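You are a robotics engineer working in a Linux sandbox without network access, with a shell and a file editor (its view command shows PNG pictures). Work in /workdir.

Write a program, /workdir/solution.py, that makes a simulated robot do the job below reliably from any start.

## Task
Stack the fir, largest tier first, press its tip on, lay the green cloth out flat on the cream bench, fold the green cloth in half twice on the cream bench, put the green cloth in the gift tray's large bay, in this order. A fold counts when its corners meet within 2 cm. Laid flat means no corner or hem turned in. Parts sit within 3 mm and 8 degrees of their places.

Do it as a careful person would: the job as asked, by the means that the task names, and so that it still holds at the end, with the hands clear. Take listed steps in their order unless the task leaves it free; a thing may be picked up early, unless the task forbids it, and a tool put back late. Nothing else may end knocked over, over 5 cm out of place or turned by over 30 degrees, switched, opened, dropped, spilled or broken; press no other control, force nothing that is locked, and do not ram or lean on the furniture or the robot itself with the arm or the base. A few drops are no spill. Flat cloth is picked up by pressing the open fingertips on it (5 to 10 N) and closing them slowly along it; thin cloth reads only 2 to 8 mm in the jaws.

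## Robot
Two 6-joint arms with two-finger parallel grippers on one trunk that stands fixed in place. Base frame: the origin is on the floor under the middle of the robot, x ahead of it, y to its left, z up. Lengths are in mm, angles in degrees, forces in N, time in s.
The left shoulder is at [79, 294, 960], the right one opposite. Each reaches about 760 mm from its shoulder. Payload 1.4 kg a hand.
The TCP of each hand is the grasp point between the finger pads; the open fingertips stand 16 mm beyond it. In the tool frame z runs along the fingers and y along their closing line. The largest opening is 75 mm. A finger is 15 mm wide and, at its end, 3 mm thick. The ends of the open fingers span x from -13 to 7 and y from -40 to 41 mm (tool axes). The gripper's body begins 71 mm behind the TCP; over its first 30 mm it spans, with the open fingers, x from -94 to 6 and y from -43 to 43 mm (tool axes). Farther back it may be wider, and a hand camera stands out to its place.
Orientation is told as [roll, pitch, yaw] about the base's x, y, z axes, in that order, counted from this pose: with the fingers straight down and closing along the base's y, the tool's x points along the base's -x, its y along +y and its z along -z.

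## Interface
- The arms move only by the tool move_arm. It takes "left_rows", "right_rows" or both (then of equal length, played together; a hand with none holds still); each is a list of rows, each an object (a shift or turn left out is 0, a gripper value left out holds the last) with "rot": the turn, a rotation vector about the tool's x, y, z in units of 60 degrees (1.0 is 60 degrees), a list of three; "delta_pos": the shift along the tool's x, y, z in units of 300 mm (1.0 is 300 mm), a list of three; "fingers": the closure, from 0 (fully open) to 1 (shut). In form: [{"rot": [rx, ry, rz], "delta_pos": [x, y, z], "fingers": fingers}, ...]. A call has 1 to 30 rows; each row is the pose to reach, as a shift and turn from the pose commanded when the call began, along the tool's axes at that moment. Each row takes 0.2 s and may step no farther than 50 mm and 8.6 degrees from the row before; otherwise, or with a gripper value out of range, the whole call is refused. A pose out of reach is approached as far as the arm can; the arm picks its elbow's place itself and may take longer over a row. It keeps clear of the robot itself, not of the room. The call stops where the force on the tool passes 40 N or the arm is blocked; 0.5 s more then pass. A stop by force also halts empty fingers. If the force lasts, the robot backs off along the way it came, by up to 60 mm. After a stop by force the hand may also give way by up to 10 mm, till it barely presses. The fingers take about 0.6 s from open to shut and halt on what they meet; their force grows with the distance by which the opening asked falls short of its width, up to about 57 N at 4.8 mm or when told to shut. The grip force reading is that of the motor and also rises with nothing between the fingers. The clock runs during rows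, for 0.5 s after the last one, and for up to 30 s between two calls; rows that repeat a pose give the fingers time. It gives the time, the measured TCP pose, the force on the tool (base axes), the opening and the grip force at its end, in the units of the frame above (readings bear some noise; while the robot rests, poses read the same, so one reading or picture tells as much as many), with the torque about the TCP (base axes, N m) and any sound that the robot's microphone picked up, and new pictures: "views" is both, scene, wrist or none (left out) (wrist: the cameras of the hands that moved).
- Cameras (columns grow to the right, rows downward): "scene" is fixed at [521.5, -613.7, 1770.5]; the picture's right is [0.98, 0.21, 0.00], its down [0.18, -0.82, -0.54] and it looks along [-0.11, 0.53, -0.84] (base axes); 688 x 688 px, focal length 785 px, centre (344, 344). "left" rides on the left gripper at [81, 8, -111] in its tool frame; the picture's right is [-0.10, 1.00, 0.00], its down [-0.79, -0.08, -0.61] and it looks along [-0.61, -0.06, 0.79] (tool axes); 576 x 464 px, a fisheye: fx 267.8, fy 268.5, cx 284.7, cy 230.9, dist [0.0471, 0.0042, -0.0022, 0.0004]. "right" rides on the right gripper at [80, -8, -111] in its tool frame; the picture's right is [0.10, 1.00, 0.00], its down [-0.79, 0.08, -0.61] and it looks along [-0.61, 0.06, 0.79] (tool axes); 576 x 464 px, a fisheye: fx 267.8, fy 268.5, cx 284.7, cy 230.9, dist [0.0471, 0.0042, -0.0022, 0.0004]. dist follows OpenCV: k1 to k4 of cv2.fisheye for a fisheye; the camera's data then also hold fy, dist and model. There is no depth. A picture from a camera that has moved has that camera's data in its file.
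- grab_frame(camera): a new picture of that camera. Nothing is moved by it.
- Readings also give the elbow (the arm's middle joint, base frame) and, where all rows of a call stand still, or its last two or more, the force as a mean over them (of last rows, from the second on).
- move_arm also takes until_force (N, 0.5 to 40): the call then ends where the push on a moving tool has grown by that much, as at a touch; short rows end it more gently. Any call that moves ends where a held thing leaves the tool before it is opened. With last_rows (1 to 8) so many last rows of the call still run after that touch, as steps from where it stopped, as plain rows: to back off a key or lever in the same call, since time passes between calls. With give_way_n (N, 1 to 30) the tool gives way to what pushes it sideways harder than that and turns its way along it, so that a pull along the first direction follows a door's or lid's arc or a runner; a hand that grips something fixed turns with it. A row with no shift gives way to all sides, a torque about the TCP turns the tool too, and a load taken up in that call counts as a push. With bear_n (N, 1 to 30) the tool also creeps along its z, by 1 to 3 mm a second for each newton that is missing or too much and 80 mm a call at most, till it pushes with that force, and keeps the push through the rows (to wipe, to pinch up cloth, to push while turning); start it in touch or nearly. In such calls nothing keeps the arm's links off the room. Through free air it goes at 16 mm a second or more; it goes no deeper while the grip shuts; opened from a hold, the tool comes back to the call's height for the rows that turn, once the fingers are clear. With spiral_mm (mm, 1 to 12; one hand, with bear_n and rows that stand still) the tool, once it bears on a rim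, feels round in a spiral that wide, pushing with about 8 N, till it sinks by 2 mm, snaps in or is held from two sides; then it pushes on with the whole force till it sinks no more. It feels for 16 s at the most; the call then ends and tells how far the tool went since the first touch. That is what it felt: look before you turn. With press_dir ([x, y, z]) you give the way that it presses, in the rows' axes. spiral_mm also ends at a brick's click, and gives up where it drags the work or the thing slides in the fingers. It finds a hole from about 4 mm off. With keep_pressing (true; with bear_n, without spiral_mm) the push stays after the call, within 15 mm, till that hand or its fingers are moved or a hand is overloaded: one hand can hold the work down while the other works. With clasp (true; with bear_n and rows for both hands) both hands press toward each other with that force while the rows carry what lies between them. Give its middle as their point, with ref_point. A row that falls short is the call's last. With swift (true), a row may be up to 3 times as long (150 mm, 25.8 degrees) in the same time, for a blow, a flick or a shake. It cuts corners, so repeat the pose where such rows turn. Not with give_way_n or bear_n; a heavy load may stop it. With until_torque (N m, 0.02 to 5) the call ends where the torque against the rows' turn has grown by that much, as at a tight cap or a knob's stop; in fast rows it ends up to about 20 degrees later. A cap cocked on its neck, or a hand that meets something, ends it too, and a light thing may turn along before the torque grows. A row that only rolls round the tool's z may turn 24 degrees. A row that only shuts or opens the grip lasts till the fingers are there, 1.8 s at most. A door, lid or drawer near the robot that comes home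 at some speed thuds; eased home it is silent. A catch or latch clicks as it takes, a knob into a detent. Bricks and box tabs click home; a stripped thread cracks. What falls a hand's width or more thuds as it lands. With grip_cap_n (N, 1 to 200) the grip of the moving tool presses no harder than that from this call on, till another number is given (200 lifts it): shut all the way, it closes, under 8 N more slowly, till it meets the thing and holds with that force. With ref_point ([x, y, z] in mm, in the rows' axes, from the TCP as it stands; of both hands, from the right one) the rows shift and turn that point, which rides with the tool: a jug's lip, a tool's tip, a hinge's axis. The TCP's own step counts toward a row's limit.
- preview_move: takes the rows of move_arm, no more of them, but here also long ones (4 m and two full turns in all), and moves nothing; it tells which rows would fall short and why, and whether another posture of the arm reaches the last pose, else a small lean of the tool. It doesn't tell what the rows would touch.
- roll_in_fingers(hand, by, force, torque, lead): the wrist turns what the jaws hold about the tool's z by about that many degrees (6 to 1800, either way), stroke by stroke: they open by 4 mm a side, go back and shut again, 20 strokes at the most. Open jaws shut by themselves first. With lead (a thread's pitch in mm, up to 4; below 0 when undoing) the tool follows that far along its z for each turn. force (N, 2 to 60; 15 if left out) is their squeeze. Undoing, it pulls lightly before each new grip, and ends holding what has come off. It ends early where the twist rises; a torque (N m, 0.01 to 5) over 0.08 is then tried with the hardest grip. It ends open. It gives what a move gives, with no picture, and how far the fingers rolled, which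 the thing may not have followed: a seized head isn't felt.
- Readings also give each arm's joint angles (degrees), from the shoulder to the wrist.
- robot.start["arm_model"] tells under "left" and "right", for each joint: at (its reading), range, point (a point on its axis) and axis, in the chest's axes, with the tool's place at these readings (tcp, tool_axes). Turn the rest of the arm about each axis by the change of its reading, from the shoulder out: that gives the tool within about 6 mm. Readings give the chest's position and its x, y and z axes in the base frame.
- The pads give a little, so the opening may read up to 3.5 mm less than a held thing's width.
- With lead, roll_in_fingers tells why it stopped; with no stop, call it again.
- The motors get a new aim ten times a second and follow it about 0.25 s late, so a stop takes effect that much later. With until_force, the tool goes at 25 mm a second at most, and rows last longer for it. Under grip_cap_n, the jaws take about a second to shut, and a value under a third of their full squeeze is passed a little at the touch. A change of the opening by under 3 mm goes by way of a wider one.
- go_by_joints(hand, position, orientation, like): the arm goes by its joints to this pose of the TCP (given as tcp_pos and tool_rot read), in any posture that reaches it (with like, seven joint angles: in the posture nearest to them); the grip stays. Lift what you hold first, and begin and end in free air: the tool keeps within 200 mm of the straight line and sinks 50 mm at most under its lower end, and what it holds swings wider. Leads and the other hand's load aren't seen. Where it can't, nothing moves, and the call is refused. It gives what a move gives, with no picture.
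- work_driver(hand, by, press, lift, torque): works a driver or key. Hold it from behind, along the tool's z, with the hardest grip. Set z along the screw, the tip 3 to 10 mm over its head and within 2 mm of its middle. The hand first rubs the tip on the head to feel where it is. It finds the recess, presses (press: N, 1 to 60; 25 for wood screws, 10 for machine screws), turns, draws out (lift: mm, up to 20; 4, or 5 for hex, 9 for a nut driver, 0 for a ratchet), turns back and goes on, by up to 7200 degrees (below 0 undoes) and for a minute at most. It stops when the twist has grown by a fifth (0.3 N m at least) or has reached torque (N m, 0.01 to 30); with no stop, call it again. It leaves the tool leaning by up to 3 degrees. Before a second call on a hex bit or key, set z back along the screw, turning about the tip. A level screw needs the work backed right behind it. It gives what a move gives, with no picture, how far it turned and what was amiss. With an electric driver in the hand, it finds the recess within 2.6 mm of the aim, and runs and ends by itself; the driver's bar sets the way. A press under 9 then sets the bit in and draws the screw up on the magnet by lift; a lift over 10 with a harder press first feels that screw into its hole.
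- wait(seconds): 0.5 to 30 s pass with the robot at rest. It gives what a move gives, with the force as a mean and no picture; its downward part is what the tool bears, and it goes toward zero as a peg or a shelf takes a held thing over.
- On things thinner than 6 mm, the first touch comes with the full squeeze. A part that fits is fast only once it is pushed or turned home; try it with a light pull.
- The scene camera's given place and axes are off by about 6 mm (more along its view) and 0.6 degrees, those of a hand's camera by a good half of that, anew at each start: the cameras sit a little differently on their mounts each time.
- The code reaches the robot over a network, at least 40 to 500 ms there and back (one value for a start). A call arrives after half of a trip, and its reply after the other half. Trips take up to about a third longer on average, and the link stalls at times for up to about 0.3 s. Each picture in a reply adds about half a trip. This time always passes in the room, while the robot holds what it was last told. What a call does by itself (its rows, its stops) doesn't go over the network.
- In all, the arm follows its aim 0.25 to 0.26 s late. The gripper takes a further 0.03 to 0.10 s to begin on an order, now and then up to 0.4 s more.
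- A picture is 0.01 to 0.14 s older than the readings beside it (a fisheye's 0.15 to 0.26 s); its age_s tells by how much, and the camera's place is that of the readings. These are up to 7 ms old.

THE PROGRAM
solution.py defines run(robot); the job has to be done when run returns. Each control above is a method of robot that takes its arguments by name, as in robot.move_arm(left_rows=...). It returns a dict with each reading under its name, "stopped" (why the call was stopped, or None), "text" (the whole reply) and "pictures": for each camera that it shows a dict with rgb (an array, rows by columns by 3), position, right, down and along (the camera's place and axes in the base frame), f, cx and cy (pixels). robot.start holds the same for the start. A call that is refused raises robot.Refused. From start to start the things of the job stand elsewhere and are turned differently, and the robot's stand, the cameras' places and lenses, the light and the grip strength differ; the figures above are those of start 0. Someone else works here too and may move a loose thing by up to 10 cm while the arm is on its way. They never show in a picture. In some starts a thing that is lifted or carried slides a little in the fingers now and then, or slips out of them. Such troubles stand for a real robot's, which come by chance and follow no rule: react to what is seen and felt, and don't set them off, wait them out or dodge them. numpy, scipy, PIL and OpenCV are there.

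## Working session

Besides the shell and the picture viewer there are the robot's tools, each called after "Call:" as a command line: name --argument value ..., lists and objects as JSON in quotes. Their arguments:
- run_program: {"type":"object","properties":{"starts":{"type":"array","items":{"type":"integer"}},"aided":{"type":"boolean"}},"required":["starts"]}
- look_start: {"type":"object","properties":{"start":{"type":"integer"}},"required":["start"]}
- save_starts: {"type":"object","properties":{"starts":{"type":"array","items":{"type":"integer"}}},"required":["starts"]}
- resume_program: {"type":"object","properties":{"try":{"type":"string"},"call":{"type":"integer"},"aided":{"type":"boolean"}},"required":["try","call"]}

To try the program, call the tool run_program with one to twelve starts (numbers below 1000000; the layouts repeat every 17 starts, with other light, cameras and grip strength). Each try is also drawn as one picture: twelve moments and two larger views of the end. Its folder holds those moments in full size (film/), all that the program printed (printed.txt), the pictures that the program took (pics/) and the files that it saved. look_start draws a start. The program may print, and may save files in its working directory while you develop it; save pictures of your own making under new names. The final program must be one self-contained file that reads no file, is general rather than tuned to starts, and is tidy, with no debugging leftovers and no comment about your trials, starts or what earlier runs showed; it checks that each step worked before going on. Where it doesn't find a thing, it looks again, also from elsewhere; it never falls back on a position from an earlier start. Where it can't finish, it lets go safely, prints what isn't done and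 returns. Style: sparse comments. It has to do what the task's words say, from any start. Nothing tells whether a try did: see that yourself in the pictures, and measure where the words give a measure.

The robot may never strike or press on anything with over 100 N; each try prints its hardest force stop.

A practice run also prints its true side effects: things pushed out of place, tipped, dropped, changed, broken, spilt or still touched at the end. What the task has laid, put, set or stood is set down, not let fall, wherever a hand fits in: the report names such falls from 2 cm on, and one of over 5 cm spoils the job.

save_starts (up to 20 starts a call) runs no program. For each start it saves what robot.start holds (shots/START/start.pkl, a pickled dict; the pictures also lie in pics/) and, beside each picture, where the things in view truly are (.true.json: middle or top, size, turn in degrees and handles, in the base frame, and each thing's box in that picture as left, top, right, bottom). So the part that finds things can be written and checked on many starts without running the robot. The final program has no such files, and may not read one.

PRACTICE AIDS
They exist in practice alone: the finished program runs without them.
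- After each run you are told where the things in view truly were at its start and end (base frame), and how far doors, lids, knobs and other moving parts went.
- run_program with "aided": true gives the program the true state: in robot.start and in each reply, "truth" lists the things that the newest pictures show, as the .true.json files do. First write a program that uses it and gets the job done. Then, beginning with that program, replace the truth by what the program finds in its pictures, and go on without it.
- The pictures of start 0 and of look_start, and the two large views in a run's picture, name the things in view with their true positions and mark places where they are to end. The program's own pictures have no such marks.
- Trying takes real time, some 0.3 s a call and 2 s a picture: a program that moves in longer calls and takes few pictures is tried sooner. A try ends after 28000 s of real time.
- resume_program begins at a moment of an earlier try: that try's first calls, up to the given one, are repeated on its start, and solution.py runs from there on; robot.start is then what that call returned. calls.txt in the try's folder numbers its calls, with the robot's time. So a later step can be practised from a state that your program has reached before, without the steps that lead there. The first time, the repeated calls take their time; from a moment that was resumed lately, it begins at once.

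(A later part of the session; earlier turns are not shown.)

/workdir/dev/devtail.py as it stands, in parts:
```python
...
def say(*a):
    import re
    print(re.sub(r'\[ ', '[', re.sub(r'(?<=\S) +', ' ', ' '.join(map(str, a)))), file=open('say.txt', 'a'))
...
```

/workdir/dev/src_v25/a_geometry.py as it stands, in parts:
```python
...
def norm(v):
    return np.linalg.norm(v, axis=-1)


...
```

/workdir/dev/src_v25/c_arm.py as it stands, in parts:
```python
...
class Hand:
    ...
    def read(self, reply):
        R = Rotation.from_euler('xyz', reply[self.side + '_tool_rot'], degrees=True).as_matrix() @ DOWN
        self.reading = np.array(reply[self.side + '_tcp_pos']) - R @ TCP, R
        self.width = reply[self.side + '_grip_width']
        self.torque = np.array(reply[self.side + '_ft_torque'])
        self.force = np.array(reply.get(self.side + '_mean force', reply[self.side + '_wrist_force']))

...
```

View /workdir/dev/a.jpg

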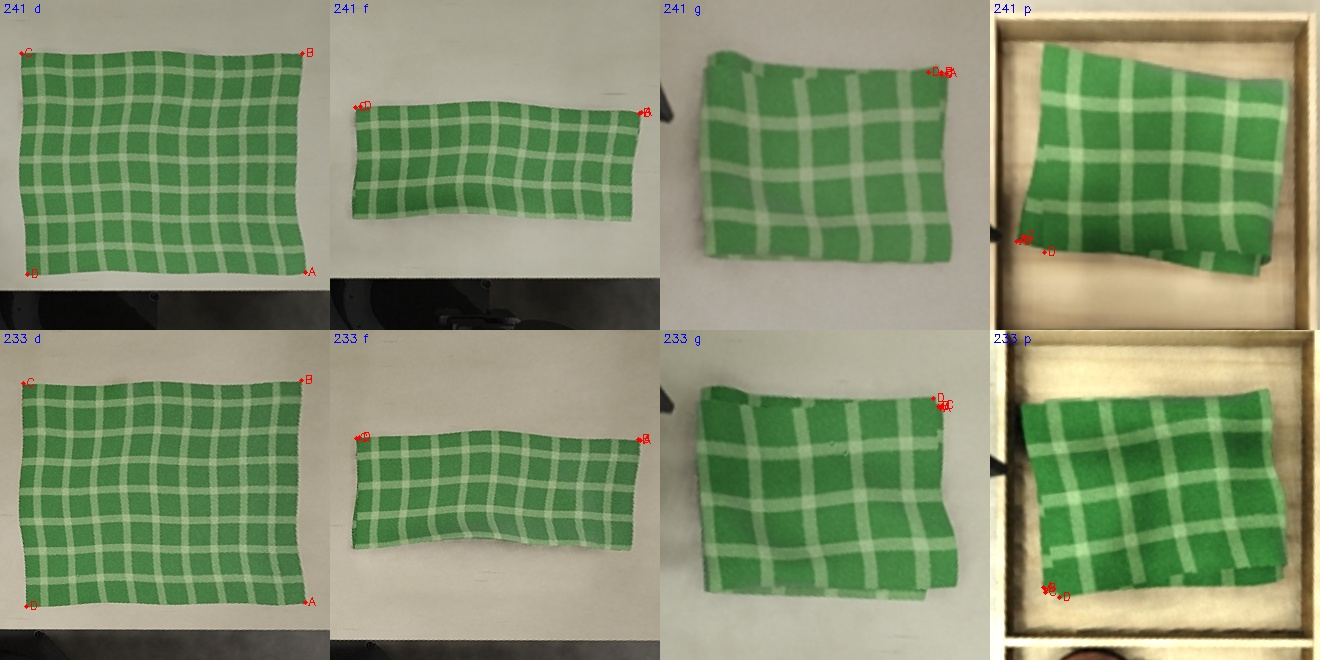

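```bash
cd /workdir; cat > dev/an37.py <<'EOF'
import glob,re,sys,numpy as np
np.set_printoptions(precision=0,suppress=True,linewidth=200)
num=lambda s:[float(x) for x in re.findall(r'-?\d+\.?\d*',s)]
rows=[]
for run in sys.argv[1:]:
  for d in sorted(glob.glob(f'runs/{int(run):03d}_start*')):
    L=open(d+'/say.txt').read().split('\n')
    for i,l in enumerate(L):
      if l.startswith('swing'):
        t0=np.array(num([x for x in L[:i] if x.startswith('TRUE')][-1])[:12]).reshape(4,3)
        j=next(k for k in range(i,len(L)) if L[k].startswith('TRUE'))
        t1=np.array(num(L[j])[:12]).reshape(4,3)
        T=np.array([num(x[3:])[:13] for x in L[i:j] if x.startswith('  .')])
        T=T[T[:,5]<765]
        if len(T)<3: continue
        v=num(l); dyaw=v[5]-v[2]
        got=num(L[j-1]); miss=((got[2]-v[5]+45)%90-45)*np.sign(dyaw)
        c,s=np.cos(np.radians(dyaw+miss*np.sign(dyaw))),np.sin(np.radians(dyaw+miss*np.sign(dyaw)))
        a=(t0-t0[0])[:,:2]@np.array([[c,s],[-s,c]]); b=(t1-t1[0])[:,:2]
        shear=np.linalg.norm(a-b,axis=1).max()
        rows.append((d[5:].replace('_start',':')+' L%d '%(int(d.split('start')[1])%17)+l.split("'")[1][0],*v[:3],v[3]-v[0],v[4]-v[1],dyaw,*v[6:9],T[-3:,11].mean(),miss,shear))
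A=np.array([r[1:] for r in rows]); print(len(A),'x y yaw dx dy dyaw sx sy cost F miss shear')
for first in (1,0):
  for sx in (-1,1):
    for sy in (-1,1):
        m=((A[:,2]<-45)==first)&(A[:,6]*sx>0)&(A[:,7]*sy>0)&(A[:,5]>50)
        if m.any(): print(first,sx,sy,m.sum(),A[m].mean(0),'sd',A[m].std(0))
for r in sorted(rows,key=lambda r:-r[-1]-0.3*abs(r[-2]))[:16]: print(r[0].ljust(14),np.array(r[1:]))
print(); 
for r in rows:
    if r[7]<0: print(r[0].ljust(14),np.array(r[1:]))
EOF
python3 dev/an37.py 58 59 60 63 64 65 66 67 68
```

```text
225 x y yaw dx dy dyaw sx sy cost F miss shear
1 -1 -1 1 [416.  97. -93. -30. -79.  92. -49. -47.   8.   6.  -3.   1.] sd [0. 0. 0. 0. 0. 0. 0. 0. 0. 0. 0. 0.]
1 1 -1 85 [419. 171. -92.  78. -61.  91.  65. -37.  -3.   5.  -3.   2.] sd [ 4. 44.  1. 19. 15.  0.  3. 10.  6.  1.  3.  1.]
1 1 1 18 [419. 172. -92. 149.   1.  91.  59.  30.  -9.   5.  -3.   2.] sd [ 4. 65.  2.  9. 15.  1.  2. 13.  1.  1.  3.  1.]
0 -1 -1 1 [512. 108.  -5.  59. -41.  95. -50. -38.  25.   5. -26.   1.] sd [0. 0. 0. 0. 0. 0. 0. 0. 0. 0. 0. 0.]
0 -1 1 32 [548. 158.  -4. -55. -67.  94. -46.  42.   9.   5.  -6.   2.] sd [24. 62.  3. 12. 18.  2.  3.  4. 11.  1.  5.  3.]
0 1 -1 13 [497. 134.  -4.  43.  48.  94.  65. -43.  19.   6. -21.   2.] sd [34. 45.  2.  9. 12.  2.  3.  2.  9.  1.  6.  1.]
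0 1 1 58 [488.  98.  -5. -75.  53.  95.  52.  42.   5.   7.  -6.   1.] sd [13. 46.  3.  9.  9.  3.  6.  3.  6.  1.  3.  1.]
068:241 L3 l   [574. 108.  -4. -56. -76.  94. -49.  45.  -1.   7. -26.  20.]
066:220 L16 l  [482.  80.  -7. -75.  53.  97.  58.  38.   5.   3. -12.  12.]
066:211 L7 l   [542. 197.  -4.  40.  24.  94.  69. -45.  34.   5. -32.   1.]
067:232 L11 l  [499. 131.  -5.  42.  38.  95.  61. -42.  27.   7. -31.   1.]
059:96 L11 l   [420. 189. -93.  92. -33.  91.  65. -24.  -6.   5.  -3.  10.]
064:196 L9 l   [499. 124.  -5.  39.  44.  95.  67. -43.  22.   6. -27.   1.]
065:201 L14 l  [501. 137.  -3.  41.  39.  92.  68. -41.  25.   5. -26.   1.]
065:206 L2 r   [512. 108.  -5.  59. -41.  95. -50. -38.  25.   5. -26.   1.]
064:195 L8 l   [420. 198. -92.  70. -74.  91.  59. -41.  -2.   5.  -6.   7.]
068:235 L14 l  [497. 124.  -0.  37.  40.  91.  64. -45.  23.   6. -23.   2.]
058:130 L11 l  [468.  67.  86.  32.  43.   4.  60. -43. -12.   3.   1.   8.]
058:81 L13 l   [420. 171. -92.  66. -65.  91.  58. -41.   2.   6. -14.   4.]
067:221 L0 l   [500. 192.  -4.  39.  45.  94.  63. -42.  23.   5. -23.   1.]
060:151 L15 l  [536. 167.  -3.  41.  62.  94.  68. -41.   9.   6. -18.   2.]
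064:187 L0 l   [505. 181.  -5.  37.  47.  94.  61. -42.  22.   5. -21.   1.]
063:181 L11 l  [507. 122.  -4. -60.  47.  94.  56.  46.  10.   9. -19.   2.]

058:117 L15 l  [ 559.  253.   -6.  -53. -102.   97.  -48.   32.    0.    4.   -2.    2.]
058:121 L2 l   [540.  95.  -3. -40. -82.  93. -49.  48.   1.   7.  -2.   1.]
058:130 L11 l  [535. 127.  -6. -75. -57.  96. -45.  44.   8.   4.  -4.   3.]
059:134 L15 l  [558. 248.  -3. -40. -99.  93. -48.  32.  -1.   5.  -1.   1.]
059:136 L0 l   [507. 194.  -3. -60. -64.  92. -47.  42.   7.   6.  -3.   1.]
059:138 L2 l   [538. 112.  -6. -42. -83.  96. -43.  42.   6.   5.  -3.   1.]
059:139 L3 l   [577. 104.  -2. -77. -78.  92. -45.  41.  -4.   6.  -7.   1.]
059:143 L7 l   [552. 206.  -2. -63. -77.  91. -46.  43.   0.   5.  -4.   0.]
059:145 L9 l   [504. 132.  -5. -43. -54.  95. -41.  44.  23.   5.  -4.   1.]
059:96 L11 l   [511. 156.  -4. -59. -81.  94. -50.  40.   0.   5.  -3.   1.]
060:147 L11 l  [512. 161.  -4. -59. -40.  94. -40.  40.  24.   4.  -7.   1.]
060:150 L14 l  [508. 155.  -4. -44. -42.  94. -49.  39.  28.   6.  -5.   2.]
060:155 L2 l   [533. 126.  -6. -46. -63.  96. -42.  42.  16.   5.  -3.   2.]
060:156 L3 l   [545.  58.  -2. -43. -45.  92. -44.  43.  22.   6. -15.   1.]
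063:172 L2 l   [586. 122.  -4. -76. -58.  94. -40.  45.   5.   5.  -6.   1.]
063:177 L7 l   [577. 238.  -1. -79. -78.  91. -46.  41.  -3.   6.  -4.   2.]
063:181 L11 l  [432. 160.  71.  36. -31.  19. -46. -47.  -9.   5.  -3.   1.]
063:185 L15 l  [553. 242.  -8. -52. -84.  98. -42.  48.   2.   6.  -6.   1.]
064:173 L3 l   [564.  77.  -9. -57. -78.  98. -49.  44.   5.   6.  -4.   2.]
064:185 L15 l  [578. 238.  -3. -57. -81.  93. -46.  45.  -3.   7.  -2.   1.]
064:187 L0 l   [524. 245.  68. -42. -38.  21. -44.  48.  -9.   3.  -2.   1.]
064:189 L2 l   [563. 119.  -4. -59. -56.  95. -45.  45.  13.   5.  -5.   1.]
064:190 L3 l   [568.  88.  -2. -77. -83.  93. -43.  42.  -2.   6.  -4.   1.]
064:194 L7 l   [ 562.  264.    0.  -39. -101.   90.  -46.   27.   -2.    5.   -3.    1.]
064:196 L9 l   [516. 191.  63. -38. -42.  27. -42.  43.  -9.   5.  -1.   2.]
065:201 L14 l  [519. 197.  64. -38. -41.  26. -39.  44.  -7.   5.  -2.   2.]
065:202 L15 l  [566. 232.  -2. -60. -61.  92. -47.  43.   7.   5.  -2.   1.]
065:206 L2 r   [512. 108.  -5.  59. -41.  95. -50. -38.  25.   5. -26.   1.]
065:207 L3 l   [560.  74. -10. -55. -63. 100. -45.  43.  14.   7. -17.   2.]
066:211 L7 l   [553. 253.  58. -12. -72.  32. -44.  17.  -7.   6.  -1.   1.]
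066:218 L14 l  [499. 161.  -4. -40. -42.  94. -48.  39.  29.   6.  -9.   1.]
066:219 L15 l  [556. 242.  -4. -56. -81.  94. -48.  45.  -2.   4.  -2.   1.]
067:221 L0 l   [519. 257.  66. -39. -40.  23. -43.  41.  -8.   4.  -2.   1.]
067:223 L2 l   [557. 117.  -7. -55. -56.  97. -50.  47.  14.   4.  -3.   1.]
067:224 L3 l   [541.  68.  -9. -46. -51.  99. -48.  44.  22.   8. -11.   1.]
067:227 L6 l   [416.  97. -93. -30. -79.  92. -49. -47.   8.   6.  -3.   1.]
067:232 L11 l  [516. 189.  59. -14. -41.  31. -45.  44.  -6.   5.  -1.   1.]
068:228 L7 l   [568. 208.  -0. -63. -42.  90. -47.  42.  19.   4.  -3.   1.]
068:235 L14 l  [516. 184.  67. -42. -40.  23. -45.  48. -10.   6.  -1.   1.]
068:236 L15 l  [537. 195.  -1. -40. -39.  92. -48.  40.  29.   5.  -5.   1.]
068:240 L2 l   [554. 130.  -6. -59. -59.  95. -44.  43.  12.   5.  -6.   1.]
068:241 L3 l   [574. 108.  -4. -56. -76.  94. -49.  45.  -1.   7. -26.  20.]
```

```bash
cd /workdir; grep "^pick\|held \[\|post top\|NOTE miss\|fetch" runs/068_start238/say.txt | cut -c1-110 | awk '{printf "%s%s", ($1=="held"||$1=="pick"||$1=="fetch")?"\n":" | ", $0}' | cut -c1-170; echo; sed -n 1,30p dev/an33.py
```

```text
pick largest tier right [258.9 22.1] [0. 17. 98.3]
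   held [-4.2 -0. 2.7] [2.2 2.8 1.2] 0.86 |    post top [305.4 -177.6] from [303.4 -181.8] 0.3 1.0 -0.17 | NOTE miss
   held [-4.2 -0. 2.7] [2.3 2.9 1.3] 0.92 |    post top [305.2 -178.9] from [305.4 -177.6] 0.3 1.0 -0.19 | NOTE miss
   held [-4.2 -0. 2.7] [2.2 2.9 1.3] 0.86 |    post top [304.8 -179.4] from [305.2 -178.9] 0.3 1.0 -0.27 | NOTE miss
   held [-4.2 -0. 2.7] [2.2 3. 1.3] 0.94 |    post top [304.6 -180.5] from [304.8 -179.4] 0.3 1.0 -0.18 | NOTE miss
   held [-4.2 -0. 2.7] [2.3 3. 1.3] 0.86 |    post top [303.6 -181.4] from [304.6 -180.5] 0.3 1.0 -0.22 | NOTE miss
pick largest tier right [322.6 -5.4] [0. 17. 98.3]
   held [-5.6 -0. 2.3] [1. 0.9 1. ] 0.89 |    post top [303.4 -181.8] from [303.6 -181.4] 0.3 1.0 -0.19 | NOTE miss
   held [-5.6 -0. 2.3] [1. 0.9 1. ] 0.83 |    post top [303. -182.3] from [303.4 -181.8] 0.3 1.0 -0.2 | NOTE miss
   held [-5.6 -0. 2.3] [0.9 0.9 1. ] 0.81 |    post top [302.9 -183.3] from [303. -182.3] 0.3 1.0 -0.12 | NOTE miss
   held [-5.6 -0. 2.3] [1. 1. 1.] 0.81 |    post top [302.6 -183.8] from [302.9 -183.3] 0.3 1.0 -0.05 | NOTE miss
   held [-5.6 -0. 2.3] [1. 1. 1.1] 0.89 |    post top [302.2 -185. ] from [302.6 -183.8] 0.3 1.0 -0.25
pick large tier right [514.8 -13.8] [0. 21. 142.2]
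   held [-4.3 -0. 3.3] [0.2 -0.5 0.7] 0.94 |    post top [302.3 -185.9] from [302.2 -185. ] 0.3 1.0 -0.09
pick middle tier right [348.8 71. ] [0. 21. 142.1]
   held [-3.9 -0. 3.5] [0.1 0.4 0.3] 0.94 |    post top [302.5 -187.2] from [302.3 -185.9] 0.3 1.0 -0.07
fetch small tier right [541. -46.5]
pick small tier right [597. -46.7] [0. -28. 25.3]
pick small tier right [541. -46.5] [0. 21. 137.8]
pick small tier right [527.1 -57.6] [0. 21. 127.4]
   held [-4.6 -0. 3.2] [-0.3 -0.2 0.1] 1.0 |    post top [302.8 -188. ] from [302.5 -187.2] 0.3 1.0 -0.25
pick smallest tier right [383.1 -74.3] [0. 21. 114.9]
   held [-4.6 -0. 3.2] [-0.4 0.4 -0.1] 1.0 |    post top [303.3 -188.5] from [302.8 -188. ] 0.3 1.0 -0.06
pick tip right [443.3 -62.8] [0. 21. 111.7]
   held [-4.5 -0. 3.2] [-0.5 -0.8 -0.3] 0.86 |    post top [303. -188.3] from [303.3 -188.5] 0.3 1.0 -0.26

import re,sys; sys.path.insert(0,'dev')
from lib import *
num=lambda s:[float(x) for x in re.findall(r'-?\d+\.?\d*',s)]
for run in sys.argv[1:]:
  A=[]
  for d in sorted(glob.glob(f'/workdir/runs/{int(run):03d}_start*')):
    L=open(d+'/say.txt').read().split('\n'); log=pickle.load(open(d+'/log.pkl','rb')); E=[]
    for i,l in enumerate(L):
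        if l.startswith('pick '): name=l[5:].split(' right')[0].split(' left')[0]
        if l.startswith('   off') and 'glance' in L[i-1]:
            call=int(L[i-2].split()[1]); T={o['name']:o for o in log[call][2]['truth']}
            o=T.get('fir tip' if name=='tip' else name.replace(' tier',' fir tier'))
            if not o or 'fir tree foot' not in T: continue
            h=Hand('right',log[call][2]); x=unit(h.reading[1][:2,0])
            e=np.array(o['centre'][:2])-T['fir tree foot']['centre'][:2]+num(l)
            j=i
            while not any(k in L[j] for k in ('seated','miss','post top')) and j<len(L)-1: j+=1
            E.append([e@x,e@perp(x),'seated' not in L[j],[p.name for p in TIERS+[TIP]].index(name)])
    E=np.array(E); A+=list(E)
    if len(sys.argv)<3: print(d[-12:],np.round(E[:,:3],1).tolist())
  A=np.array(A); print(run,len(A),np.round(A.mean(0),2).tolist(),np.round(A.std(0),2).tolist(),[np.round(A[A[:,3]==k,:3].mean(0),2).tolist() for k in range(6)])
```

```bash
cd /workdir; wc -l src/*.py; ls dev | head -150
```

```text
   121 src/a_geometry.py
   257 src/b_vision.py
   242 src/c_arm.py
   296 src/d_cell.py
   607 src/e_fir.py
   127 src/f_shape.py
   177 src/g_strokes.py
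   466 src/h_cloth.py
    28 src/z_main.py
  2321 total
a.jpg
an1.py
an10.py
an11.py
an12.py
an13.py
an14.py
an15.py
an16.py
an17.py
an18.py
an19.py
an2.py
an20.py
an21.py
an22.py
an23.py
an24.npy
an24.py
an25.py
an26.py
an27.py
an28.py
an29.py
an3.py
an30.py
an31.py
an32.py
an33.py
an34.py
an35.py
an36.py
an37.py
an4.py
an5.py
an6.py
an7.py
an8.py
an9.py
base0.py
blob.py
blob_drape.py
blob_old.py
build.sh
common.py
devtail.py
e.py
e1.py
e2.py
e3.py
ed.py
film.py
final_v19.py
fits3.pkl
last.sh
lib.py
m0.jpg
m1.jpg
m2.jpg
mkscenes.py
o1.txt
o2.txt
pics.py
pnp.py
rep.py
room_base.pkl
room_base.txt
room_slab.pkl
room_slab.txt
room_x.pkl
scenes.pkl
sheet.py
src_v1
src_v10
src_v11
src_v12
src_v13
src_v14
src_v15
src_v16
src_v17
src_v18
src_v19
src_v2
src_v20
src_v21
src_v22
src_v23
src_v24
src_v25
src_v3
src_v4
src_v5
src_v6
src_v7
src_v8
src_v9
stage.py
state.py
t.py
t10.py
t11.py
t12.py
t13.py
t14.py
t15.py
t16.py
t17.py
t18.py
t19.py
t2.py
t20.py
t21.py
t22.py
t23.py
t24.py
t25.py
t26.py
t27.py
t28.py
t29.py
t3.py
t30.py
t31.py
t32.py
t33.py
t34.py
t35.py
t36.py
t37.py
t4.py
t40.py
t41.py
t42.py
t43.py
t5.py
t6.py
t7.py
t8.py
t9.py
t_room.py
th_003_start0_left.pkl
th_003_start0_right.pkl
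views3.pkl
x1.py
x10.py
x11.py
x12.py
x13.py
x14.py
```

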